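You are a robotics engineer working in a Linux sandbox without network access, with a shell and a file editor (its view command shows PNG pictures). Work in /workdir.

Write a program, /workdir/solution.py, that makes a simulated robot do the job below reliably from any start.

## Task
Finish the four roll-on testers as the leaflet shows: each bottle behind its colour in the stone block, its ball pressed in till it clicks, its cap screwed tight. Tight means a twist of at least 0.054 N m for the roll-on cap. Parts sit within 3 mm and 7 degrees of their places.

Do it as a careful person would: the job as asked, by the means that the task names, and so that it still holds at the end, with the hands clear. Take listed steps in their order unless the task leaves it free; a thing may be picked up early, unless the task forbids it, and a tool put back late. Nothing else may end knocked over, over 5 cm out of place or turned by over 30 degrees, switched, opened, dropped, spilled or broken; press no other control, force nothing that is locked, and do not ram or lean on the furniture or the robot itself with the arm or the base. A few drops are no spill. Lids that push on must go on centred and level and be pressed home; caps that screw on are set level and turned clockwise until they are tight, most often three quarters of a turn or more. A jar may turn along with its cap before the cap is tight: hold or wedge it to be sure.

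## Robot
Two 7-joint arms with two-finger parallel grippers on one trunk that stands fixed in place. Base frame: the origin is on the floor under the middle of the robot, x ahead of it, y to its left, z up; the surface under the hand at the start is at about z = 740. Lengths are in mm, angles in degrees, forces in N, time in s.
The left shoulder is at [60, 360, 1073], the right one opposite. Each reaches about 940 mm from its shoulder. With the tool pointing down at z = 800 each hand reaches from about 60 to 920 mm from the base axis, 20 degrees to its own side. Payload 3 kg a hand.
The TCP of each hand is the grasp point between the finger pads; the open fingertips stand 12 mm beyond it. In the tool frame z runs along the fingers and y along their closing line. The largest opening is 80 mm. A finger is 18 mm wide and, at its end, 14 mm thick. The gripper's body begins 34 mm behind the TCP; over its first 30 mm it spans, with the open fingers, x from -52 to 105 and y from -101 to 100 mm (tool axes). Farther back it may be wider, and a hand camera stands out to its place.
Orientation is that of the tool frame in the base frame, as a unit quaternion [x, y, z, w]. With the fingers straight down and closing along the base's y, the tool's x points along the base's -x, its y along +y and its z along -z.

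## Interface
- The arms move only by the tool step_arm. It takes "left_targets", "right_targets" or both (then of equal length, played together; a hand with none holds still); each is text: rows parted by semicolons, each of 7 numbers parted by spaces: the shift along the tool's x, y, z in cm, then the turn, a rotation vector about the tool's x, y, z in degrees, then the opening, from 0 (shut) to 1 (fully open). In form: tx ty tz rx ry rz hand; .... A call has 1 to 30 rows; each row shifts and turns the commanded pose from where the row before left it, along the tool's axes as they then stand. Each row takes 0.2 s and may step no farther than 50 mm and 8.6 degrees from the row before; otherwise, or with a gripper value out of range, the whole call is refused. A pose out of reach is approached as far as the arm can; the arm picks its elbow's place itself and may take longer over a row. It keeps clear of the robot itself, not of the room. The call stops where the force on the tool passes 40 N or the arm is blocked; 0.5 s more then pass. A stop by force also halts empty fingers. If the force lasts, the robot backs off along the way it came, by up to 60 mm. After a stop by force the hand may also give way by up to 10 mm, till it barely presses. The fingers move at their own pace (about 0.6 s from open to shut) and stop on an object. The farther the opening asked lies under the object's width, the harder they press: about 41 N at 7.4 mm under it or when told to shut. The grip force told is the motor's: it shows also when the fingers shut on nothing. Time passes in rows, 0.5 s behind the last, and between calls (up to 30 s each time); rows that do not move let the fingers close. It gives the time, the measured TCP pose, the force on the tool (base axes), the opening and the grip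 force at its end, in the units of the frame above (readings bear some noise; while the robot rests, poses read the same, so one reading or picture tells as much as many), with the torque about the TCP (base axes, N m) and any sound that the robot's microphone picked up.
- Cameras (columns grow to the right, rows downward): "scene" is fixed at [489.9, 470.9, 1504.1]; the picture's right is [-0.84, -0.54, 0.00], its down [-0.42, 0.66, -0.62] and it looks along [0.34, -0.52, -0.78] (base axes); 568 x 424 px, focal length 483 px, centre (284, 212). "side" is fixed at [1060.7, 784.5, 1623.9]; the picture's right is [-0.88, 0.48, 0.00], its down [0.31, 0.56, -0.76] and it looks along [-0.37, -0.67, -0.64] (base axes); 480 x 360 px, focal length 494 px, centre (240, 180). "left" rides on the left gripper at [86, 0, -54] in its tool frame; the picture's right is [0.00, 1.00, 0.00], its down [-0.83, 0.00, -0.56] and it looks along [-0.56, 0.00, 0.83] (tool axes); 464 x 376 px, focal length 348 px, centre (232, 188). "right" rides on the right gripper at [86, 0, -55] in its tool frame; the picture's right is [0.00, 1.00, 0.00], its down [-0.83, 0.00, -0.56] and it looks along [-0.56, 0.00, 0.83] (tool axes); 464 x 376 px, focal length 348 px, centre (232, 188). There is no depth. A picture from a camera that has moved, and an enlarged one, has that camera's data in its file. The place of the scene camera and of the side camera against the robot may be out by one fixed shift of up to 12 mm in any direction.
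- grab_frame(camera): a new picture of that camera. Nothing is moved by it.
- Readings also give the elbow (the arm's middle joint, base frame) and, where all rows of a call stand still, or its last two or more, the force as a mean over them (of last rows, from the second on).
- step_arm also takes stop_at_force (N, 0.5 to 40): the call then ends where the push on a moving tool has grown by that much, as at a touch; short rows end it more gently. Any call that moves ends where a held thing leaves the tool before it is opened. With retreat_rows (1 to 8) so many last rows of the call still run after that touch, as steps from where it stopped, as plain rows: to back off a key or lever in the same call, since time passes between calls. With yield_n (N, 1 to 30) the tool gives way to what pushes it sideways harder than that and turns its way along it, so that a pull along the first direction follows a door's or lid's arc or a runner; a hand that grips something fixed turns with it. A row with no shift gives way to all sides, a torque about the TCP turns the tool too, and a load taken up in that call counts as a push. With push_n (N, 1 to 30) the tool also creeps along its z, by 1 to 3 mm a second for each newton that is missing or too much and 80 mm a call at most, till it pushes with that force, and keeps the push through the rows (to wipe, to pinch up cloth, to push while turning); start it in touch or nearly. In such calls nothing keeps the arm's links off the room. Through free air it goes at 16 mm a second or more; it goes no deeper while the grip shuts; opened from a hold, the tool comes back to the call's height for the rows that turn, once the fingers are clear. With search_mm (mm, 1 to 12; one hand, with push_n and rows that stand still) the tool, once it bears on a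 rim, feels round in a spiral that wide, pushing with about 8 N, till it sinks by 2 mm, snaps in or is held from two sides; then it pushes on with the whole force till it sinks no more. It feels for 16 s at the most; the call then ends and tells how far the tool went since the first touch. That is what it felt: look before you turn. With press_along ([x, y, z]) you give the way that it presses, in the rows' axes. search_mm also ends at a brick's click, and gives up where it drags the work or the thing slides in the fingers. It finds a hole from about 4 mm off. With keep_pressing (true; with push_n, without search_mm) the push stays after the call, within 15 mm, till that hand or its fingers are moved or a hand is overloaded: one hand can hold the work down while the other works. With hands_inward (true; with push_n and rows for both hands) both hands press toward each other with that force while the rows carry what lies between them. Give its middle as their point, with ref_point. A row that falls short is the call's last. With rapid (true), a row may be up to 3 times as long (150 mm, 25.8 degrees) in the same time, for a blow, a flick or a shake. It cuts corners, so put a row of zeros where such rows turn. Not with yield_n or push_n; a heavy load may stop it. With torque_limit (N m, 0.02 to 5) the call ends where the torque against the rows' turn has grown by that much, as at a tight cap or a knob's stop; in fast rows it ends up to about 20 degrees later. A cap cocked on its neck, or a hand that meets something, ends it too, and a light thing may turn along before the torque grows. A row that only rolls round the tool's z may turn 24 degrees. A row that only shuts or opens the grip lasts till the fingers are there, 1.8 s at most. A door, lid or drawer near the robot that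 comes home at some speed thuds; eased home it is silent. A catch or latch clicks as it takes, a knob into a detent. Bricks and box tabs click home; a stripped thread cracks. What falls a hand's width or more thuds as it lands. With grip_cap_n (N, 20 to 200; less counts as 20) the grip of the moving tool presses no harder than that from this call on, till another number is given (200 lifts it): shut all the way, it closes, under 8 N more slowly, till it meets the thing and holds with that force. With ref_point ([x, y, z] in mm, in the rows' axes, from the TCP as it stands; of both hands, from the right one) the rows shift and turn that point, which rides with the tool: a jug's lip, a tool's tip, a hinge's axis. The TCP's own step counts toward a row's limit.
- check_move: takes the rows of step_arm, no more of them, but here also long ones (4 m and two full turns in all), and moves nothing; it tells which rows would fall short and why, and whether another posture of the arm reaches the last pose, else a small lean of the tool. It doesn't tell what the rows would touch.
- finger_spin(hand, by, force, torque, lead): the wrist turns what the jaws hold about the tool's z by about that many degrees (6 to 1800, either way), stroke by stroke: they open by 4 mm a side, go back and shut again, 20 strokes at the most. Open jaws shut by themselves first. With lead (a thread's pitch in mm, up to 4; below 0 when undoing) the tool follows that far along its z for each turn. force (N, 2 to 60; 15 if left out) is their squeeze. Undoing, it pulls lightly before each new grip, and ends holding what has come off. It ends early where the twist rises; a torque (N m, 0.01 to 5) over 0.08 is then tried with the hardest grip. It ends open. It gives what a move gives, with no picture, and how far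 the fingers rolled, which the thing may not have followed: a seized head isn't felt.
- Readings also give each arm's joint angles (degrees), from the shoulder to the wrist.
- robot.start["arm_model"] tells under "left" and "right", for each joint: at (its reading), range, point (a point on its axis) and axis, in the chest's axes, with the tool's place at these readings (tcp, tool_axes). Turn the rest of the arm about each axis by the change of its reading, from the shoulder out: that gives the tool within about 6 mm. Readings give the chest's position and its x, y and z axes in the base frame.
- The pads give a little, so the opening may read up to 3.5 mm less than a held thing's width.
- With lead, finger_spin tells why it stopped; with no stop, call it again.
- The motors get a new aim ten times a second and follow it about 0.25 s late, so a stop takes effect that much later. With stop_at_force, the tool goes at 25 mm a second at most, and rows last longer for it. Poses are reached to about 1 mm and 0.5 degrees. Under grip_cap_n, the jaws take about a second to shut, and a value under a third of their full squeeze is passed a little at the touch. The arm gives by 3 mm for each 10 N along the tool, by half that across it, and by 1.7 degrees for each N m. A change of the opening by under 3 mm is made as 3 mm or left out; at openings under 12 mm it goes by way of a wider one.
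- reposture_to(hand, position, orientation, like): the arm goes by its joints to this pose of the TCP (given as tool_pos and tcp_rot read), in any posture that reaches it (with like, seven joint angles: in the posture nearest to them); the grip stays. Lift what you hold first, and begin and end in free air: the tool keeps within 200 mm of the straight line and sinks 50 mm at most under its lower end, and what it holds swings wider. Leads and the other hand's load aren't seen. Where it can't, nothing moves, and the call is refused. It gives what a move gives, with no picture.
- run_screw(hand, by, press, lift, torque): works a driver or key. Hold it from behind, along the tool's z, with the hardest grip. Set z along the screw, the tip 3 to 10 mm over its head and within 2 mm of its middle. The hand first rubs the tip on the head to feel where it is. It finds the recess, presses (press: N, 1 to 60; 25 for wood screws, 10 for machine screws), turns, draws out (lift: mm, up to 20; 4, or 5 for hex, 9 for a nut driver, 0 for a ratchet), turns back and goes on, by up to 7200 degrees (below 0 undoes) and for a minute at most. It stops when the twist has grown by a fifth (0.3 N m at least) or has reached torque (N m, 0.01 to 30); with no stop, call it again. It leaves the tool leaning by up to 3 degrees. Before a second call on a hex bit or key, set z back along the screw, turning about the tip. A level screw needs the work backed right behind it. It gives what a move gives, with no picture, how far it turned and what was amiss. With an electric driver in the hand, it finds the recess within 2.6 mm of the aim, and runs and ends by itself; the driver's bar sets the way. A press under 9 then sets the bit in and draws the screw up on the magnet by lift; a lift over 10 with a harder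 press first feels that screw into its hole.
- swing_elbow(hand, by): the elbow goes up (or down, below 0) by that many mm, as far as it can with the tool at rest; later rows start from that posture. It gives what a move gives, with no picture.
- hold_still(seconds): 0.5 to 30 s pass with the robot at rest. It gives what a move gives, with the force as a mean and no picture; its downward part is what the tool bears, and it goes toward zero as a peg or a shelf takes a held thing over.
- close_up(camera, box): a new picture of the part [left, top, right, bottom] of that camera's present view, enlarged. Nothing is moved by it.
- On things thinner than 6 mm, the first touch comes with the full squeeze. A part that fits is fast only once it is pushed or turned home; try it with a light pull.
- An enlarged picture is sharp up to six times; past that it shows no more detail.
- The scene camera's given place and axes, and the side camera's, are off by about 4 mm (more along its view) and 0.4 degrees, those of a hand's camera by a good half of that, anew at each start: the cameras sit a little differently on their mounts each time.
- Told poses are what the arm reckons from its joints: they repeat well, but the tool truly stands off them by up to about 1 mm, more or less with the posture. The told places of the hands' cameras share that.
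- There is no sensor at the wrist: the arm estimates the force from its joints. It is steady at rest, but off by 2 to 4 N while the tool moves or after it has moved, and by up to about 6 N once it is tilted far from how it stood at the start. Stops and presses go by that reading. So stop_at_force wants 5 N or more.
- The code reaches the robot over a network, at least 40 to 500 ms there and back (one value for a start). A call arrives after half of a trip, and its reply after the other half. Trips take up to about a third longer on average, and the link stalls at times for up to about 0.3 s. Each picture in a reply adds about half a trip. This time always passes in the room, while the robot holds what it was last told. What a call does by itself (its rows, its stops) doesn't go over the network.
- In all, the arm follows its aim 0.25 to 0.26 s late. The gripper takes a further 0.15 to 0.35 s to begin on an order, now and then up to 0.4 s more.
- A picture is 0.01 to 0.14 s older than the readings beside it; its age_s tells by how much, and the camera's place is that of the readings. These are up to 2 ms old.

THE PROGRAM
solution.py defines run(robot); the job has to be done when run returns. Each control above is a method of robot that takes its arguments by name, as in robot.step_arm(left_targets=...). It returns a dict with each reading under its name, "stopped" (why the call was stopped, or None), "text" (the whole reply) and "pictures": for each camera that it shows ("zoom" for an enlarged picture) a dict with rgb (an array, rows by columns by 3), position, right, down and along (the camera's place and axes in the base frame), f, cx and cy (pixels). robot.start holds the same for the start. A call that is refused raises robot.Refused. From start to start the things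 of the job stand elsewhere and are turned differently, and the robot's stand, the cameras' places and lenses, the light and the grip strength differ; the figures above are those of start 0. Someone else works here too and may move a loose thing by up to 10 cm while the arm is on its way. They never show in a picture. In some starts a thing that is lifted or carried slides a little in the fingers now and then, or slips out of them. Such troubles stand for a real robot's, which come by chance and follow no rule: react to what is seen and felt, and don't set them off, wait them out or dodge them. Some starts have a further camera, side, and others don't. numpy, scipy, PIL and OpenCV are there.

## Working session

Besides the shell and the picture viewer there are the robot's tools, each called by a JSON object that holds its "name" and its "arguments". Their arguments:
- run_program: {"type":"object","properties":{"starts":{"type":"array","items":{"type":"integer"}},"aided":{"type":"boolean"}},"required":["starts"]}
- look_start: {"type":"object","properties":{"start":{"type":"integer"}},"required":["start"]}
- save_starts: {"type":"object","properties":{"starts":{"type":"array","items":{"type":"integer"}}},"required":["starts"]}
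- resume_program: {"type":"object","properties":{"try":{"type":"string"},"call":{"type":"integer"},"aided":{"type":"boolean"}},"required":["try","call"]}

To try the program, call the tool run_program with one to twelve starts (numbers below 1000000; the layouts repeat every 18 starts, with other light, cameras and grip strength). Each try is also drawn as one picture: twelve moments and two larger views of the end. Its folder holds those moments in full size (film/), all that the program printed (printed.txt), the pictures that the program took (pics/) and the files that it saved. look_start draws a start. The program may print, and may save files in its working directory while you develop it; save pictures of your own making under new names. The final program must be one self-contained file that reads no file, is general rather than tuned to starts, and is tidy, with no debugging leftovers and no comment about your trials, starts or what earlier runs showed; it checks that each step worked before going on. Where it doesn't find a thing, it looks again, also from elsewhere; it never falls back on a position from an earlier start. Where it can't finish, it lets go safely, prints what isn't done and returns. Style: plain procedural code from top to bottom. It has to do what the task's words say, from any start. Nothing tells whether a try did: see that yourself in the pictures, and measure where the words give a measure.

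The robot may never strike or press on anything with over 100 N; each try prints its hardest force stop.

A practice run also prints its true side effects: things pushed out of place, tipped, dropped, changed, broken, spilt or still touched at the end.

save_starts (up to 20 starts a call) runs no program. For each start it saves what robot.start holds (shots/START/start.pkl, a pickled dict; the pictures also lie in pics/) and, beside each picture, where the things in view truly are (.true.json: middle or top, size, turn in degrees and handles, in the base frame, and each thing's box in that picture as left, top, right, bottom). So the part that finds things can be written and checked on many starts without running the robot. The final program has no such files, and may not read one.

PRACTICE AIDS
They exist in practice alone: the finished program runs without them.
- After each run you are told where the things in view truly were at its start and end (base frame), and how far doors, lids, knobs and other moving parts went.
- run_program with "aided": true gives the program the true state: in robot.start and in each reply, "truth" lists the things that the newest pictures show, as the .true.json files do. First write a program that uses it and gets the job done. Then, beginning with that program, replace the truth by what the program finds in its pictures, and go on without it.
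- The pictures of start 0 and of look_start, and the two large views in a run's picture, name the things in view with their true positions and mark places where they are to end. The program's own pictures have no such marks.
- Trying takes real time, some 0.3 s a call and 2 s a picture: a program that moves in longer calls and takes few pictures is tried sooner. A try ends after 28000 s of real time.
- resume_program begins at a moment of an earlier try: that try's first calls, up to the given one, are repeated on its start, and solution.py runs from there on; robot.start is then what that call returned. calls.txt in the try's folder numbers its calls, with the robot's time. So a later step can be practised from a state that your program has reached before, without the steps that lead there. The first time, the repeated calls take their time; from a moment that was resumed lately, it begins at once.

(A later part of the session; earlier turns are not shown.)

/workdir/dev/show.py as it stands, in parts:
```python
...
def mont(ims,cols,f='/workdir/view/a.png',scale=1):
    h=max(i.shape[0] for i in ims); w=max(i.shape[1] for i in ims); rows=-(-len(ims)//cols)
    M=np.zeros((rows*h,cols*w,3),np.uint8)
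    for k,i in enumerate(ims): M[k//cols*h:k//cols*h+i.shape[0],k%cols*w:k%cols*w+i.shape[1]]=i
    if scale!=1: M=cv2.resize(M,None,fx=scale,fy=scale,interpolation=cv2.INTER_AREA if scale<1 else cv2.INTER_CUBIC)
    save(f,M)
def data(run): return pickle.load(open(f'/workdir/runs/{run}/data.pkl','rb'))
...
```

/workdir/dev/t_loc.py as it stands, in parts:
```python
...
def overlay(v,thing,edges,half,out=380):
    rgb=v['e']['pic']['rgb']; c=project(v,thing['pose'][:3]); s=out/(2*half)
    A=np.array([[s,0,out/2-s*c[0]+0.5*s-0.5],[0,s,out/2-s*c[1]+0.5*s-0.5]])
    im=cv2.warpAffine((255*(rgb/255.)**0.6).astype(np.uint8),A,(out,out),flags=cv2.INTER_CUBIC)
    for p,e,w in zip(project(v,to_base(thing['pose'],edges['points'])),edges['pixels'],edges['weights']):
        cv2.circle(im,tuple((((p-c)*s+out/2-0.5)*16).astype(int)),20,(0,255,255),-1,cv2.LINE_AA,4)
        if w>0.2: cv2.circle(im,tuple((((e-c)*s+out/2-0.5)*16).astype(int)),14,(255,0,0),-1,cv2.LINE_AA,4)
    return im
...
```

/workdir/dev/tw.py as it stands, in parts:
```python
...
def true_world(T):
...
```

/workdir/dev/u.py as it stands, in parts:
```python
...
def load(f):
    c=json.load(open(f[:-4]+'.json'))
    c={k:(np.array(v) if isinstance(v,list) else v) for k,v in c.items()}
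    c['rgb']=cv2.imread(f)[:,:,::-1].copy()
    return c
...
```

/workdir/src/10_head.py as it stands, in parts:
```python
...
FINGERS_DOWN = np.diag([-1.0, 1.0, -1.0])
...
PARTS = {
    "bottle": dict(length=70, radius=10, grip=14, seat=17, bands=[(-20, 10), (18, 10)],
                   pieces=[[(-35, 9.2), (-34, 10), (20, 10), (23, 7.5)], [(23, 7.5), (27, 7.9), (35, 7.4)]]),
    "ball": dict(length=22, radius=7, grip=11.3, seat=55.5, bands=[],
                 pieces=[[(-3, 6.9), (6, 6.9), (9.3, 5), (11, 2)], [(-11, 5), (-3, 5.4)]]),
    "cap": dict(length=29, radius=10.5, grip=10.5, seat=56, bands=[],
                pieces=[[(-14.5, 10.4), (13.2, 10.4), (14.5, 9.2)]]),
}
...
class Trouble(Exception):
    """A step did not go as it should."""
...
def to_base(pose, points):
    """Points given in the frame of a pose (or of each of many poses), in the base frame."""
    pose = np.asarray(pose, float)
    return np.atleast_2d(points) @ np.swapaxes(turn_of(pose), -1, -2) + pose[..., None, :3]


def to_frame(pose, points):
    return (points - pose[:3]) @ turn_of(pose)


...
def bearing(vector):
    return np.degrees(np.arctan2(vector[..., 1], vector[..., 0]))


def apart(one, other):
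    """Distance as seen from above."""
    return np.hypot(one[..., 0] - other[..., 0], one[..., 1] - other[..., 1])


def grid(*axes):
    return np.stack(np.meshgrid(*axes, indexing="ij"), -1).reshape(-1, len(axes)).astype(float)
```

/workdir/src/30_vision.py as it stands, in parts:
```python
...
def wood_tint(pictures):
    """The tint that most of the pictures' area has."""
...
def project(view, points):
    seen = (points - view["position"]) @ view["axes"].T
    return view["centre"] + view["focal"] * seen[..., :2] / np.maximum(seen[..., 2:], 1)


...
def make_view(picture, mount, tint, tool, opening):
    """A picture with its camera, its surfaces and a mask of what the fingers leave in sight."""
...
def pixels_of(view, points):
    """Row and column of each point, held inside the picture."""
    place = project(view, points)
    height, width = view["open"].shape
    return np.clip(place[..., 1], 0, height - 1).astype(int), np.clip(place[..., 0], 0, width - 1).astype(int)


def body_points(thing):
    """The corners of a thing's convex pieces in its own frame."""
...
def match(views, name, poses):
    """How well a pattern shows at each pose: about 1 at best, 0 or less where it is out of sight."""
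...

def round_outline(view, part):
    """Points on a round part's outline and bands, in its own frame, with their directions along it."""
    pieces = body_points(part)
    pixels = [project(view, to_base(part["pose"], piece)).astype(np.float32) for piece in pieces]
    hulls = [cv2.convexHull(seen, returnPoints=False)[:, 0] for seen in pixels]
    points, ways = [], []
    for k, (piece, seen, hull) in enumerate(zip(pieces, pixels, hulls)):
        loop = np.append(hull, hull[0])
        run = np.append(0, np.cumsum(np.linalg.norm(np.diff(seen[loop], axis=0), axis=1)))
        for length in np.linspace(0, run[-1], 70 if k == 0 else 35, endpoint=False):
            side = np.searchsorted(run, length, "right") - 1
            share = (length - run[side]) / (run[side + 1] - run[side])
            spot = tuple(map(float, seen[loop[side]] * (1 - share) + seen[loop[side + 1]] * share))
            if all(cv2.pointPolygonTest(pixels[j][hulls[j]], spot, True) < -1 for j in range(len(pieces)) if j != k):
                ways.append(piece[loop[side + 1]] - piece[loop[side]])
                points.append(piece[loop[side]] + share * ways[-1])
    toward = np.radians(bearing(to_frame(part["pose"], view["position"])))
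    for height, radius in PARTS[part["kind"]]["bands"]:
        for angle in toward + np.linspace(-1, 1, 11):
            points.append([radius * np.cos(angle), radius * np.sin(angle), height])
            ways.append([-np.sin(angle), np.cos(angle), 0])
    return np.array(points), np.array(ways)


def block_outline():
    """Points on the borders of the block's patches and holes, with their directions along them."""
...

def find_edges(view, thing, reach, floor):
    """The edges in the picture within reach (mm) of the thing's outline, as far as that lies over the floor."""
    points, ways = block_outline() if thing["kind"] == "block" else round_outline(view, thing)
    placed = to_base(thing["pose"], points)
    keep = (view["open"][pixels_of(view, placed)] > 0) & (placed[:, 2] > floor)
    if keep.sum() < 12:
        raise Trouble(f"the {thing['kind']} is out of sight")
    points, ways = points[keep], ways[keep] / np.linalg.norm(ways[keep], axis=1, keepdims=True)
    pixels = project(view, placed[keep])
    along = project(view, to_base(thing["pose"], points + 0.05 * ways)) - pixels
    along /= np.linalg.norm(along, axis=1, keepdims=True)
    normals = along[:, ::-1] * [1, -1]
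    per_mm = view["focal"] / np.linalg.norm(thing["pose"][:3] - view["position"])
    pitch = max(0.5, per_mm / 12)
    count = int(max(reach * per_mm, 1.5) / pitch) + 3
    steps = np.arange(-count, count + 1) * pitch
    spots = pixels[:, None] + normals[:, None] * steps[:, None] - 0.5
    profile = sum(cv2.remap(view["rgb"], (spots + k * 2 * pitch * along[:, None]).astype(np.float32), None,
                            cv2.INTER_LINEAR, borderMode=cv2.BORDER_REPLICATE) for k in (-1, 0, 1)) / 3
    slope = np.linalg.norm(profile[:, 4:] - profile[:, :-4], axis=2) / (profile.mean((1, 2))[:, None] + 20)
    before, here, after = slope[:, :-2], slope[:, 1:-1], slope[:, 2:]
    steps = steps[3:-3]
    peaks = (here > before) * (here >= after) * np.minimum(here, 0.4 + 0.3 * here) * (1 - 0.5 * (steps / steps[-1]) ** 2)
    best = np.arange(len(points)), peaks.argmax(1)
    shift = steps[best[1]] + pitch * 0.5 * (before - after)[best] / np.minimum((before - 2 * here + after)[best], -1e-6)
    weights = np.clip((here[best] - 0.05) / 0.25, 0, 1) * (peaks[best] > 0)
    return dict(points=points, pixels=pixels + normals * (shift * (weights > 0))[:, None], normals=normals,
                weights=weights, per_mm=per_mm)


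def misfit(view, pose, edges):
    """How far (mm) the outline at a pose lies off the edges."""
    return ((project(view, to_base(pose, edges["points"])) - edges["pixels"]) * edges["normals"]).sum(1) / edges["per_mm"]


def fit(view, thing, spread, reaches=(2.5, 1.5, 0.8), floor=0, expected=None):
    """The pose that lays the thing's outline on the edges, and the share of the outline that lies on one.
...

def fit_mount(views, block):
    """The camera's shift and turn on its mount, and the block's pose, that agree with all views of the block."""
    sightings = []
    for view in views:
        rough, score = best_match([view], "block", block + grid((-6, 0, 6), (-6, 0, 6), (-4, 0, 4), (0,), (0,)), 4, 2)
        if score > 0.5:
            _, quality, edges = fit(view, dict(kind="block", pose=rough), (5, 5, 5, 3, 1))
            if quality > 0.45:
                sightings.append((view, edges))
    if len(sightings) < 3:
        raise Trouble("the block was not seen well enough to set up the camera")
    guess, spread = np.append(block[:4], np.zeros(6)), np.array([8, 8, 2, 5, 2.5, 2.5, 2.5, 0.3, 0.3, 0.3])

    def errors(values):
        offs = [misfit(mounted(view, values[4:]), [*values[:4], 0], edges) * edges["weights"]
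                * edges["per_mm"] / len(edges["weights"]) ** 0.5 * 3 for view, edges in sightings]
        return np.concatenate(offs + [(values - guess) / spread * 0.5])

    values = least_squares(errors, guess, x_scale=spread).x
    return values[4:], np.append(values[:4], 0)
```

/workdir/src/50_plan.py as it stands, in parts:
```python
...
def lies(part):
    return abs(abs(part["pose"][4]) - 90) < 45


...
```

View /workdir/view/a.png

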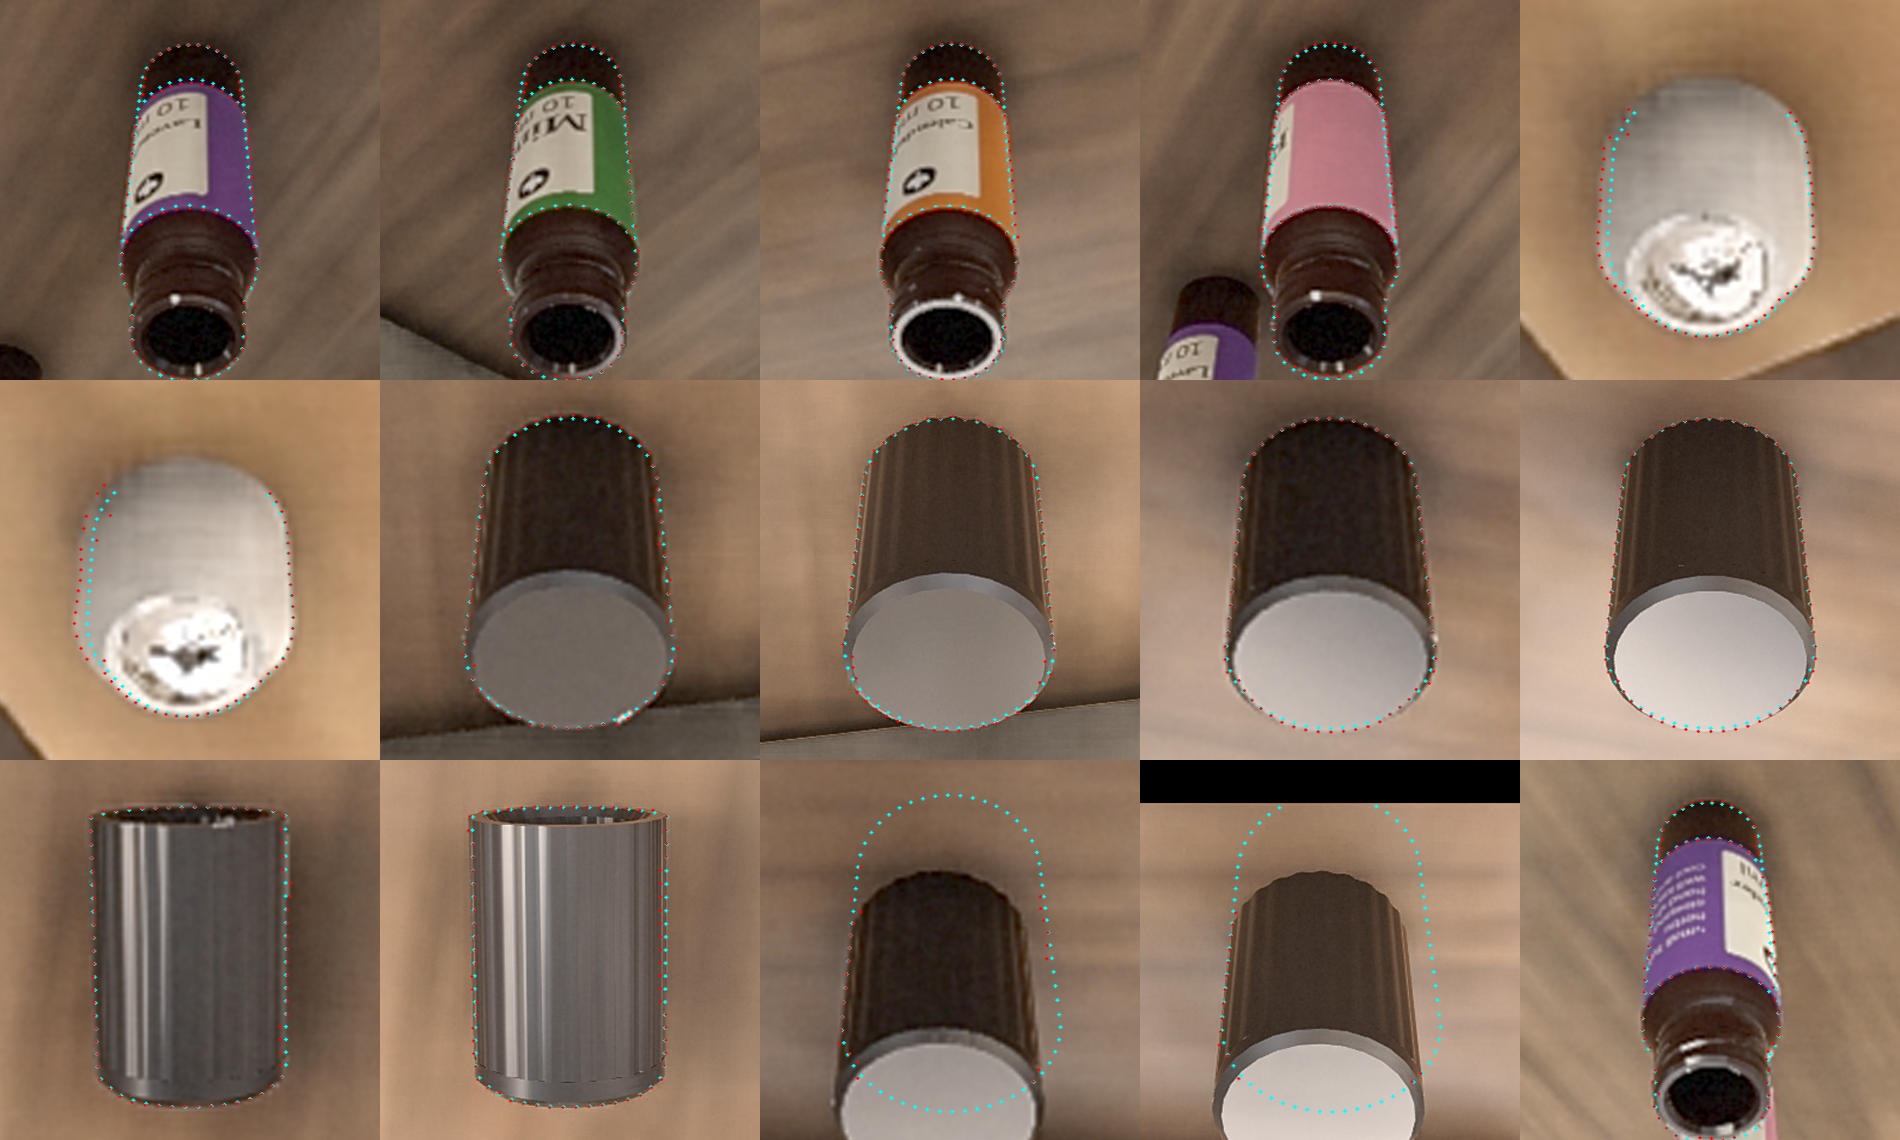

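```bash
cd /workdir && python3 - <<'E'
s=open('/workdir/src/30_vision.py').read()
old=s[s.index("def find_edges("):s.index("    per_mm = view[\"focal\"] / np.linalg.norm(thing")]
new='''def visible_outline(view, thing, floor):
    """The outline's points that are in sight and over the floor, their pixels, and its directions there."""
    points, ways = block_outline() if thing["kind"] == "block" else round_outline(view, thing)
    placed = to_base(thing["pose"], points)
    keep = (view["open"][pixels_of(view, placed)] > 0) & (placed[:, 2] > floor)
    if keep.sum() < 12:
        raise Trouble(f"the {thing['kind']} is out of sight")
    points, ways = points[keep], ways[keep] / np.linalg.norm(ways[keep], axis=1, keepdims=True)
    pixels = project(view, placed[keep])
    along = project(view, to_base(thing["pose"], points + 0.05 * ways)) - pixels
    return points, pixels, along / np.linalg.norm(along, axis=1, keepdims=True)


def edge_scores(view, thing, poses, floor):
    """How strongly the thing's outline is drawn in the picture at each of these poses near its own."""
    points, _, along = visible_outline(view, thing, floor)
    blur = 0.4 * view["focal"] / np.linalg.norm(thing["pose"][:3] - view["position"])
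    soft = cv2.GaussianBlur(view["rgb"], (0, 0), blur)
    down, right = np.gradient(soft, axis=(0, 1)) / (soft.mean(2, keepdims=True) + 20) * (blur + 1)
    rows, columns = pixels_of(view, to_base(poses, points))
    across = np.linalg.norm(right[rows, columns] * along[:, 1:] - down[rows, columns] * along[:, :1], axis=2)
    lengthwise = np.linalg.norm(right[rows, columns] * along[:, :1] + down[rows, columns] * along[:, 1:], axis=2)
    return (np.tanh(np.maximum(across - lengthwise, 0) / 0.25) * view["open"][rows, columns]).mean(1)


def find_edges(view, thing, reach, floor):
    """The edges in the picture within reach (mm) of the thing's outline."""
    points, pixels, along = visible_outline(view, thing, floor)
    normals = along[:, ::-1] * [1, -1]
'''
s=s.replace(old,new)
s=s.replace('''def fit_mount(''','''def locate(view, part, span, floor=0):
    """Looks for a part within span of its place; gives its pose and how well it shows there, from 0 to 1."""
    shifts = np.arange(-span, span + 0.1, 1)
    best = (part["pose"], 0)
    for turn in ((0, -7, 7, -14, 14) if lies(part) else (0,)):
        middle = part["pose"] + [0, 0, 0, turn, 0]
        poses = middle + grid(shifts, shifts, (0,), (0,), (0,))
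        looks = match([view], part["colour"] or part["kind"], poses)
        scores = edge_scores(view, dict(part, pose=middle), poses, floor) + 0.4 * looks
        if scores.max() > best[1] and looks[scores.argmax()] > 0.1:
            best = (poses[scores.argmax()], scores.max())
    if not best[1]:
        return best
    return fit(view, dict(part, pose=best[0]), (2, 2, 0.15, 8 * lies(part), 0), (1.5, 1, 0.7), floor)[:2]


def fit_mount(''')
open('/workdir/src/30_vision.py','w').write(s)
E
cat > dev/t_prof.py <<'E'
from t_loc import *
kind=sys.argv[1]; items=[]
for run in ('013_start20','013_start4','013_start1','011_start0','011_start5'):
    d=data(run); M=pickle.load(open(f'/workdir/runs/{run}/mount.pkl','rb'))
    for e in d['log']:
        if 'P' in e:
            p,q,o=e['tool']; R=Rotation.from_quat(q).as_matrix()@FINGERS_DOWN; e['tool']=np.array([*p,np.degrees(np.arctan2(-R[0,1],R[1,1])),np.degrees(np.arctan2(R[2,0],R[2,2]))]); e['opening']=o
            e['part']=min(true_world(d['things'])['loose'],key=lambda p:apart(p['pose'],e['P'])); e['tag']='zoom'
        if e['tag'] not in('look','zoom') or e['part']['kind']!=kind: continue
        tint=wood_tint([x['pic'] for x in d['log'] if x['hand']==e['hand'] and x['tag'] in 'AB'])
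        v=dict(make_view(e['pic'],M[e['hand']],tint,e['tool'],e['opening']),e=e); p=dict(e['part']); fl=761.7 if kind=='ball' else 0
        try: pose,q=locate(v,p,8,fl)
        except Trouble: continue
        print(run,e['tag'],(pose-p['pose'])[:4],q)
        if q>0.4: p['pose']=pose; items.append([v,p,fl])
def setp(x):
    P=PARTS[kind]
    if kind=='ball': P['pieces']=[[(-3,x[0]),(x[1],x[0]),(x[2],x[3]),(11,x[4])],P['pieces'][1]]
    if kind=='cap': P['pieces']=[[(-14.5,x[0]),(x[1],x[0]),(x[3],x[2])]]
    if kind=='bottle': P['pieces']=[[(-35,x[0]),(-34,x[1]),(x[2],x[1]),(x[3],x[4])],[(x[3],x[4]),(27,x[5]),(32,x[5]),(35,x[6])]]; P['bands']=[(x[7],10),(x[8],10)]
x={'ball':[7.1,6,9.3,5,2],'cap':[10.4,13.2,9.2,14.5],'bottle':[9.2,10,20,23,7.5,7.9,7.2,-19,18]}[kind]; x=np.array(x,float)
def cost(x):
    setp(x); c=0
    for v,p,fl in items:
        pose,q,ed=fit(v,p,(2,2,0.3,8*lies(p),0),(1,),fl); off=misfit(v,pose,ed); c+=np.mean(np.where(ed['weights']>0.2,np.exp(-(off/0.3)**2),0))
    return c/len(items)
best=cost(x); print(best)
for st in (0.6,0.3,0.15,0.15,0.07):
    for k in range(len(x)):
        for s in (1,-1):
            while True:
                y=x.copy(); y[k]+=s*st; c=cost(y)
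                if c>best+1e-3: best,x=c,y
                else: break
    print(st,x,best)
setp(x); ims=[]
for v,p,fl in items[-10:]:
    pose,q,ed=fit(v,p,(2,2,0.3,8*lies(p),0),(1,.7),fl); ims.append(overlay(v,dict(p,pose=pose),ed,{'bottle':50,'cap':22,'ball':13}[kind]*ed['per_mm']))
mont(ims,5,f'/workdir/view/{kind}.png')
E
cd dev; python3 t_prof.py ball; python3 t_prof.py cap; python3 t_prof.py bottle
```

```text
013_start20 look [-0.01  0.82  0.   -0.  ] 0.6461078503522834
013_start20 look [ 0.26  1.14 -0.   -0.  ] 0.6697076897603569
013_start4 look [-0.    0.65  0.    0.  ] 0.6976604202275444
013_start4 look [-0.18  0.79  0.01  0.  ] 0.6888131654206674
013_start1 look [-0.38 -0.03  0.    0.  ] 0.5822591492361169
013_start1 look [-0.35  0.18  0.   -0.  ] 0.5991122081908606
011_start0 zoom [1.49 0.26 0.   0.  ] 0.77509097276667
011_start5 zoom [0.92 0.86 0.   0.  ] 0.6623938773261264
0.7567818039818738
0.6 [7.1 6.  9.3 5.  2.6] 0.7600254877663305
0.3 [7.4 5.7 9.3 5.  2.3] 0.8805776348527673
0.15 [7.25 5.85 9.3  5.   2.3 ] 0.9091777685707586
0.15 [7.25 5.85 9.3  5.   2.3 ] 0.9091777685707586
0.07 [7.32 5.85 9.3  5.   2.3 ] 0.9170982075105703
013_start20 look [0.3  0.89 0.   0.  ] 0.761134787655098
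013_start20 zoom [0. 0. 0. 0.] 0
013_start20 look [-0.05  0.41  0.01 -0.  ] 0.8742004372685649
013_start20 zoom [0. 0. 0. 0.] 0
013_start20 look [0.18 0.3  0.02 0.81] 0.8545375486730634
013_start20 zoom [0.08 0.31 0.01 0.22] 0.8996595115091205
013_start20 look [0.24 0.85 0.01 0.  ] 0.8127365697900402
013_start20 zoom [0. 0. 0. 0.] 0
013_start4 look [0.2  0.74 0.01 0.  ] 0.8706649902886433
013_start4 zoom [0.22 0.98 0.03 0.  ] 0.791252899828623
013_start4 look [0. 0. 0. 0.] 0
013_start4 zoom [0. 0. 0. 0.] 0
013_start4 look [-0.05  0.03  0.02 -0.46] 0.7367540769482359
013_start4 zoom [ 0.28 -0.05  0.01 -0.01] 0.8905439072971962
013_start4 look [0.02 0.57 0.03 0.  ] 0.8839745956287742
013_start4 zoom [0.09 0.62 0.04 0.  ] 0.8038735095778082
013_start1 look [ 0.35 -0.01 -0.01 -0.  ] 0.7933076209382454
013_start1 zoom [0. 0. 0. 0.] 0
013_start1 look [ 0.76 -0.36 -0.01  0.  ] 0.8500910198062692
013_start1 zoom [ 0.64 -0.51  0.   -0.  ] 0.7928035967468279
013_start1 look [ 0.19 -0.22 -0.01 -0.7 ] 0.6550270807431202
013_start1 zoom [ 0.16 -0.52 -0.02  0.09] 0.9450595691117419
013_start1 look [0. 0. 0. 0.] 0
013_start1 zoom [0. 0. 0. 0.] 0
011_start0 zoom [ 2.25 -0.38  0.02 -1.37] 0.8339224326302473
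011_start0 zoom [ 1.52  0.07  0.01 -0.  ] 0.740571339336884
011_start5 zoom [ 0.77  0.44  0.01 -1.78] 0.7862643849742046
011_start5 zoom [ 1.03  0.22  0.04 -0.  ] 0.8597910825466697
0.7239324368191143
0.6 [10.4 13.8  9.8 14.5] 0.7913450882192871
0.3 [10.4 13.8  9.8 14.5] 0.7913450882192871
0.15 [10.4 13.8  9.8 14.5] 0.7913450882192871
0.15 [10.4 13.8  9.8 14.5] 0.7913450882192871
0.07 [10.4  13.8   9.73 14.5 ] 0.7934145660979169
013_start20 look [ 0.17 -0.92 -0.01 -0.  ] 0.6179554714952802
013_start20 look [-0.39 -0.76 -0.01 -0.  ] 0.7183947873716473
013_start20 look [ 0.67 -0.7  -0.   -0.  ] 0.6621886897553347
013_start20 look [ 0.23 -0.04 -0.01  0.  ] 0.6048739014121505
013_start4 look [-0.08 -0.48  0.    0.  ] 0.6465313213988114
013_start4 look [ 0.3  -1.19 -0.    0.  ] 0.5737187144113257
013_start4 look [ 0.85 -0.93 -0.01 -0.  ] 0.6622168167784678
013_start4 look [ 0.79 -0.79  0.   -0.  ] 0.6869901549670328
013_start1 look [ 0.24  0.76 -0.01 -0.  ] 0.6111385844992282
013_start1 look [ 0.93  0.34 -0.   -0.  ] 0.6487909353901355
013_start1 look [0.74 0.28 0.   0.  ] 0.714241720460581
013_start1 look [ 0.21  0.84 -0.    0.  ] 0.5704003913874336
011_start0 zoom [ 0.21 -1.31 -0.   -0.  ] 0.6201372510818147
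011_start5 zoom [ 0.37 -0.58 -0.   -0.  ] 0.6923202291666822
011_start5 zoom [ 0.58 -0.8   0.    0.  ] 0.7121882925843827
0.5420928480608133
0.6 [  9.8  10.   20.   23.6   7.5   7.9   7.2 -19.   18.6] 0.6359012116494607
0.3 [  9.8  10.3  19.1  23.6   7.5   7.9   7.2 -19.3  18.6] 0.6645132278108145
0.15 [  9.8   10.3   19.1   23.6    7.5    7.9    7.2  -19.15  18.6 ] 0.6660290411327205
0.15 [  9.8   10.3   19.1   23.6    7.5    7.9    7.2  -19.15  18.6 ] 0.6660290411327205
0.07 [  9.87  10.3   19.1   23.6    7.5    7.83   7.2  -19.15  18.6 ] 0.6682867347492227
```

View /workdir/view/ball.png

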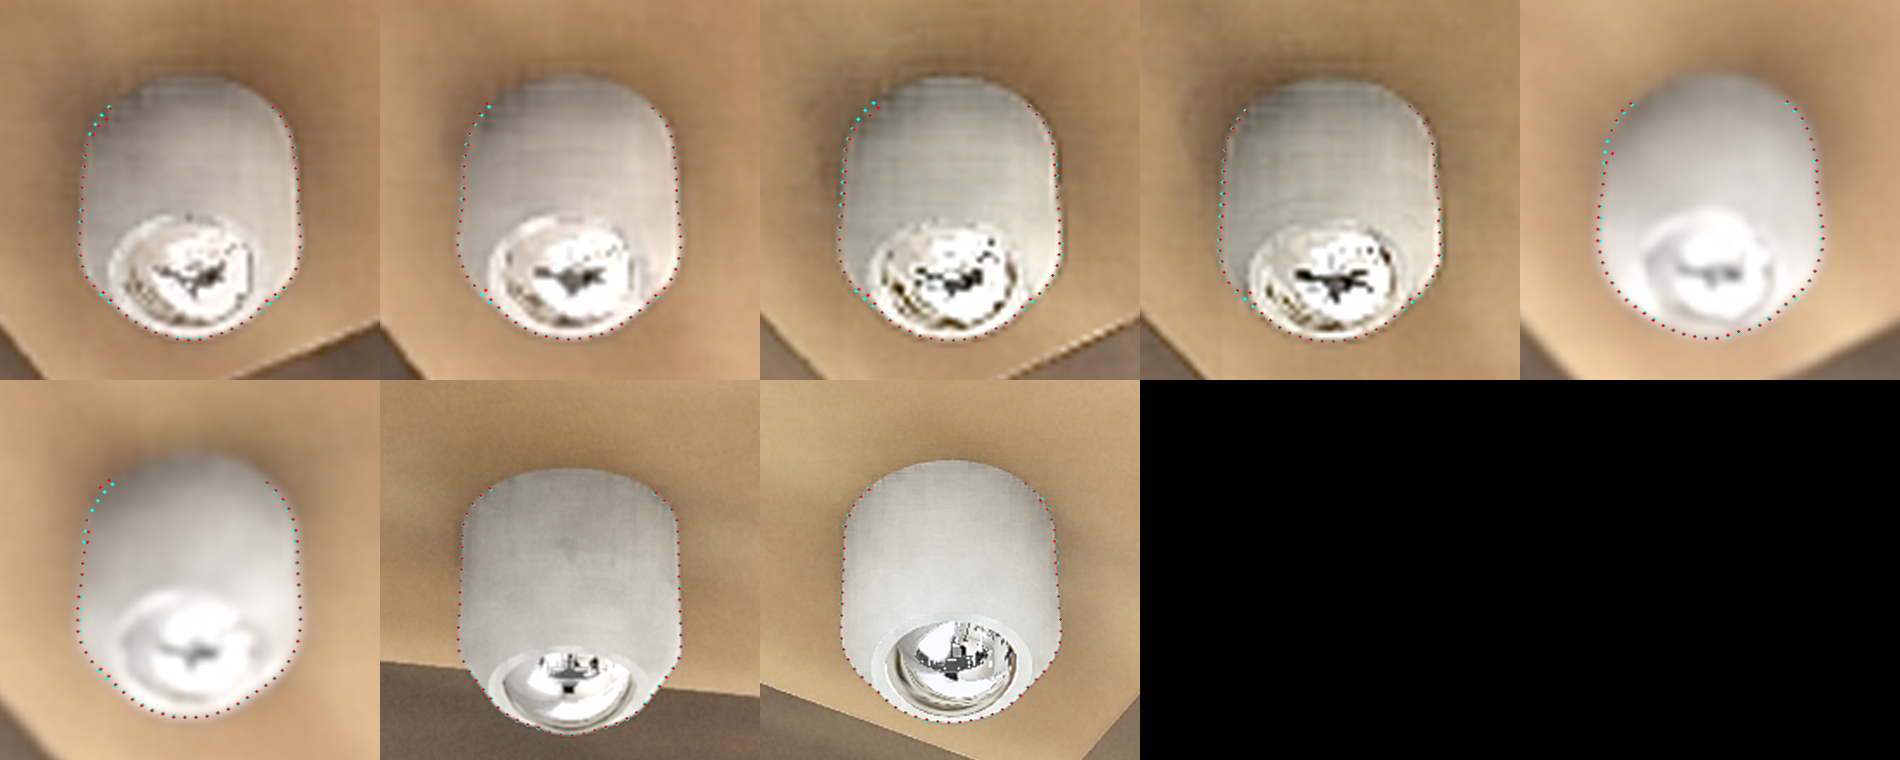

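```bash
cd /workdir && python3 - <<'E'
s=open('src/30_vision.py').read()
s=s.replace('''def round_outline(view, part):
    """Points on a round part's outline and bands, in its own frame, with their directions along it."""
    pieces = body_points(part)
''','''def round_outline(view, part, floor):
    """Points on a round part's outline and bands, in its own frame, with their directions along it."""
    pieces = [piece for piece in body_points(part) if to_base(part["pose"], piece)[:, 2].max() > floor + 2]
''').replace("round_outline(view, thing)","round_outline(view, thing, floor)")
s=s.replace("70 if k == 0 else 35","100 if k == 0 else 50")
open('src/30_vision.py','w').write(s)
s=open('src/10_head.py').read()
s=s.replace("bands=[(-20, 10), (18, 10)]","bands=[(-19.1, 10.1), (18.6, 10.1)]").replace("[[(-35, 9.2), (-34, 10), (20, 10), (23, 7.5)], [(23, 7.5), (27, 7.9), (35, 7.4)]]","[[(-35, 9.7), (-34, 10.2), (19.2, 10.2), (23.6, 7.5)], [(23.6, 7.5), (27, 7.9), (32, 7.9), (35, 7.2)]]")
s=s.replace("[[(-3, 6.9), (6, 6.9), (9.3, 5), (11, 2)]","[[(-3, 7.25), (5.9, 7.25), (9.3, 5), (11, 2.3)]")
open('src/10_head.py','w').write(s)
s=open('dev/t_prof.py').read()
s=s.replace("'cap':[10.4,13.2,9.2,14.5]","'cap':[10.45,13.6,9.3,14.9]").replace("try: pose,q=locate(v,p,8,fl)","try: pose,q=locate(v,p,8,fl) if e['tag']=='look' or 'P' in e else fit(v,dict(p,pose=pose),(1,1,.3,3*lies(p),0),(1,.6),fl)[:2]").replace("        print(run,e['tag']","        if 0: print(run,e['tag']")
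open('dev/t_prof.py','w').write(s)
E
cd dev; python3 t_prof.py ball; python3 t_prof.py cap
```

```text
0.7618229809405249
0.6 [7.1 6.6 9.9 5.  2. ] 0.7741363127074081
0.3 [7.1 6.6 9.6 5.  2. ] 0.8067953577548626
0.15 [7.25 6.15 9.45 5.   2.  ] 0.8808983241092543
0.15 [7.25 6.   9.45 5.   2.  ] 0.8857272592786359
0.07 [7.25 6.   9.45 5.   2.  ] 0.8857272592786359
0.7976617815195635
0.6 [10.45 13.6   9.3  14.9 ] 0.7976617815195635
0.3 [10.45 13.6   9.3  14.6 ] 0.8028456301418827
0.15 [10.45 13.75  9.6  14.6 ] 0.8092724720629078
0.15 [10.45 13.75  9.6  14.6 ] 0.8092724720629078
0.07 [10.45 13.75  9.6  14.6 ] 0.8092724720629078
```

View /workdir/view/cap.png

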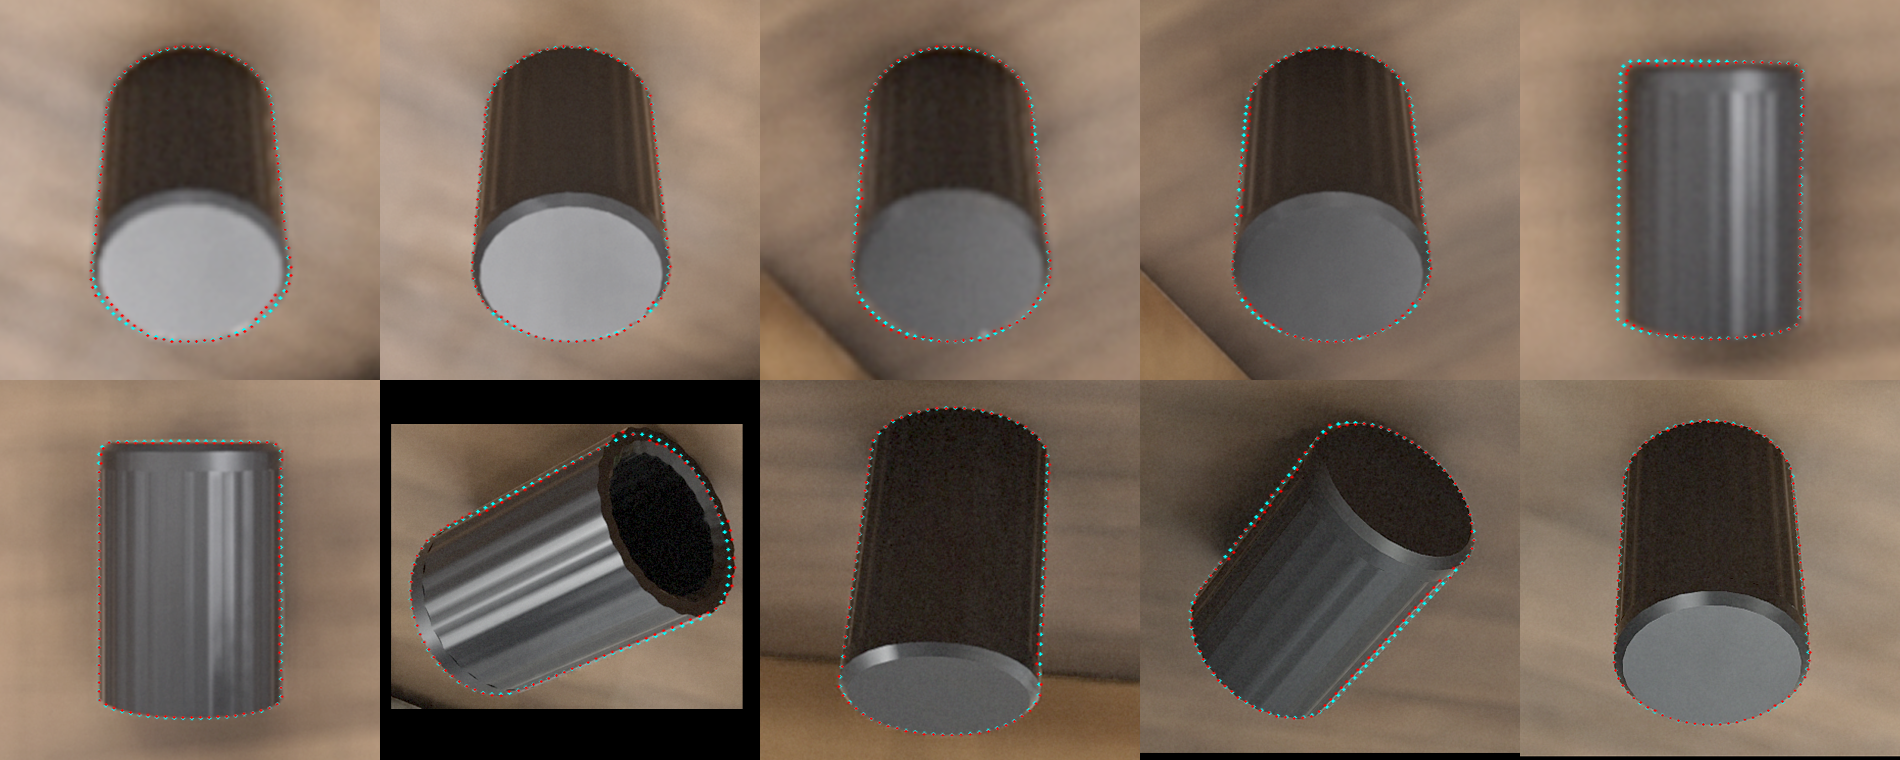

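```bash
cd /workdir && sed -i 's/\[\[(-14.5, 10.4), (13.2, 10.4), (14.5, 9.2)\]\]/[[(-14.5, 10.45), (13.7, 10.45), (14.6, 9.5)]]/; s/(5.9, 7.25), (9.3, 5), (11, 2.3)/(6, 7.25), (9.4, 5), (11, 2)/' src/10_head.py && cat >> src/30_vision.py <<'E'


def rib_run(view, pose):
    """How far a cap's ribs run on into its upper end and into its lower end, each from 0 to 1.

    They stop short of the closed end."""
    angles = np.radians(bearing(to_frame(pose, view["position"])) + np.arange(-55, 55.1, 1))

    def ribs(heights):
        points = np.stack(np.broadcast_arrays(10.3 * np.cos(angles), 10.3 * np.sin(angles), heights[:, None]), -1)
        spots = (project(view, to_base(pose, points)) - 0.5).astype(np.float32)
        shade = cv2.remap(view["rgb"], spots, None, cv2.INTER_LINEAR, borderMode=cv2.BORDER_REPLICATE).mean((0, 2))
        shade = np.log(shade + 20)[None]
        return (cv2.GaussianBlur(shade, (0, 0), 1.2) - cv2.GaussianBlur(shade, (0, 0), 6))[0]

    runs = []
    for end in (1, -1):
        within, outer = ribs(end * np.linspace(9, 11, 20)), ribs(end * np.linspace(12.5, 13.6, 12))
        runs.append(1 - np.sum((outer - within) ** 2) / (np.sum(outer ** 2 + within ** 2) + 1e-3))
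    return runs
E
cat > dev/t_rib.py <<'E'
from t_loc import *
for run in ('013_start20','013_start4','013_start1','011_start0','011_start5'):
    d=data(run); M=pickle.load(open(f'/workdir/runs/{run}/mount.pkl','rb'))
    for e in d['log']:
        if 'P' in e:
            p,q,o=e['tool']; R=Rotation.from_quat(q).as_matrix()@FINGERS_DOWN; e['tool']=np.array([*p,np.degrees(np.arctan2(-R[0,1],R[1,1])),np.degrees(np.arctan2(R[2,0],R[2,2]))]); e['opening']=o
            e['part']=min(true_world(d['things'])['loose'],key=lambda p:apart(p['pose'],e['P'])); e['tag']='zoom'
        if e['tag'] not in('look','zoom') or e['part']['kind']!='cap': continue
        tint=wood_tint([x['pic'] for x in d['log'] if x['hand']==e['hand'] and x['tag'] in 'AB'])
        v=dict(make_view(e['pic'],M[e['hand']],tint,e['tool'],e['opening']),e=e); p=dict(e['part'])
        pose,q=locate(v,p,8) if e['tag']=='look' or 'P' in e else fit(v,dict(p,pose=pose),(1,1,.3,3*lies(p),0),(1,.6))[:2]
        if q<.4: continue
        r=[rib_run(v,pose)]
        if lies(p): r+=[rib_run(v,fit(v,dict(p,pose=pose+[0,0,0,180,0]),(1,1,.3,3,0),(1,.6))[0])]
        print(run,e['tag'],'lying' if lies(p) else 'up',round(q,2),np.array(r).round(2).tolist())
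E
cd dev; python3 t_rib.py
```

```text
013_start20 look up 0.88 [[0.3499999940395355, 0.8999999761581421]]
013_start20 zoom up 0.96 [[0.1899999976158142, 0.9900000095367432]]
013_start20 look up 0.93 [[0.029999999329447746, 0.6800000071525574]]
013_start20 zoom up 0.98 [[0.20000000298023224, 0.9700000286102295]]
013_start20 look lying 0.87 [[0.3100000023841858, 0.9900000095367432], [0.9900000095367432, 0.33000001311302185]]
013_start20 zoom lying 0.94 [[0.23000000417232513, 1.0], [1.0, 0.23000000417232513]]
013_start20 look up 0.92 [[-0.15000000596046448, 0.8100000023841858]]
013_start20 zoom up 0.94 [[-0.09000000357627869, 0.9900000095367432]]
013_start4 look up 0.95 [[0.33000001311302185, 0.800000011920929]]
013_start4 zoom up 0.95 [[-0.05999999865889549, 0.9200000166893005]]
013_start4 look lying 0.8 [[0.30000001192092896, 0.9900000095367432], [0.9800000190734863, 0.28999999165534973]]
013_start4 zoom lying 0.92 [[0.23000000417232513, 0.9900000095367432], [0.9900000095367432, 0.28999999165534973]]
013_start4 look up 0.95 [[0.5799999833106995, 0.7799999713897705]]
013_start4 zoom up 0.96 [[0.36000001430511475, 0.9200000166893005]]
013_start1 look up 0.86 [[-0.09000000357627869, 0.7200000286102295]]
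013_start1 zoom up 0.96 [[-0.11999999731779099, 0.9800000190734863]]
013_start1 look up 0.86 [[-0.12999999523162842, 0.800000011920929]]
013_start1 zoom up 0.87 [[-0.07999999821186066, 0.9800000190734863]]
013_start1 look lying 0.62 [[0.38999998569488525, 0.9599999785423279], [0.9599999785423279, 0.38999998569488525]]
013_start1 zoom lying 0.91 [[0.3100000023841858, 0.8999999761581421], [0.9100000262260437, 0.3100000023841858]]
011_start0 zoom lying 0.77 [[0.14000000059604645, 0.9900000095367432], [0.9900000095367432, 0.17000000178813934]]
011_start0 zoom up 0.88 [[-0.07000000029802322, 0.4699999988079071]]
011_start5 zoom lying 0.8 [[-0.019999999552965164, 0.8999999761581421], [0.8999999761581421, -0.019999999552965164]]
011_start5 zoom up 0.98 [[0.029999999329447746, 0.8999999761581421]]
```

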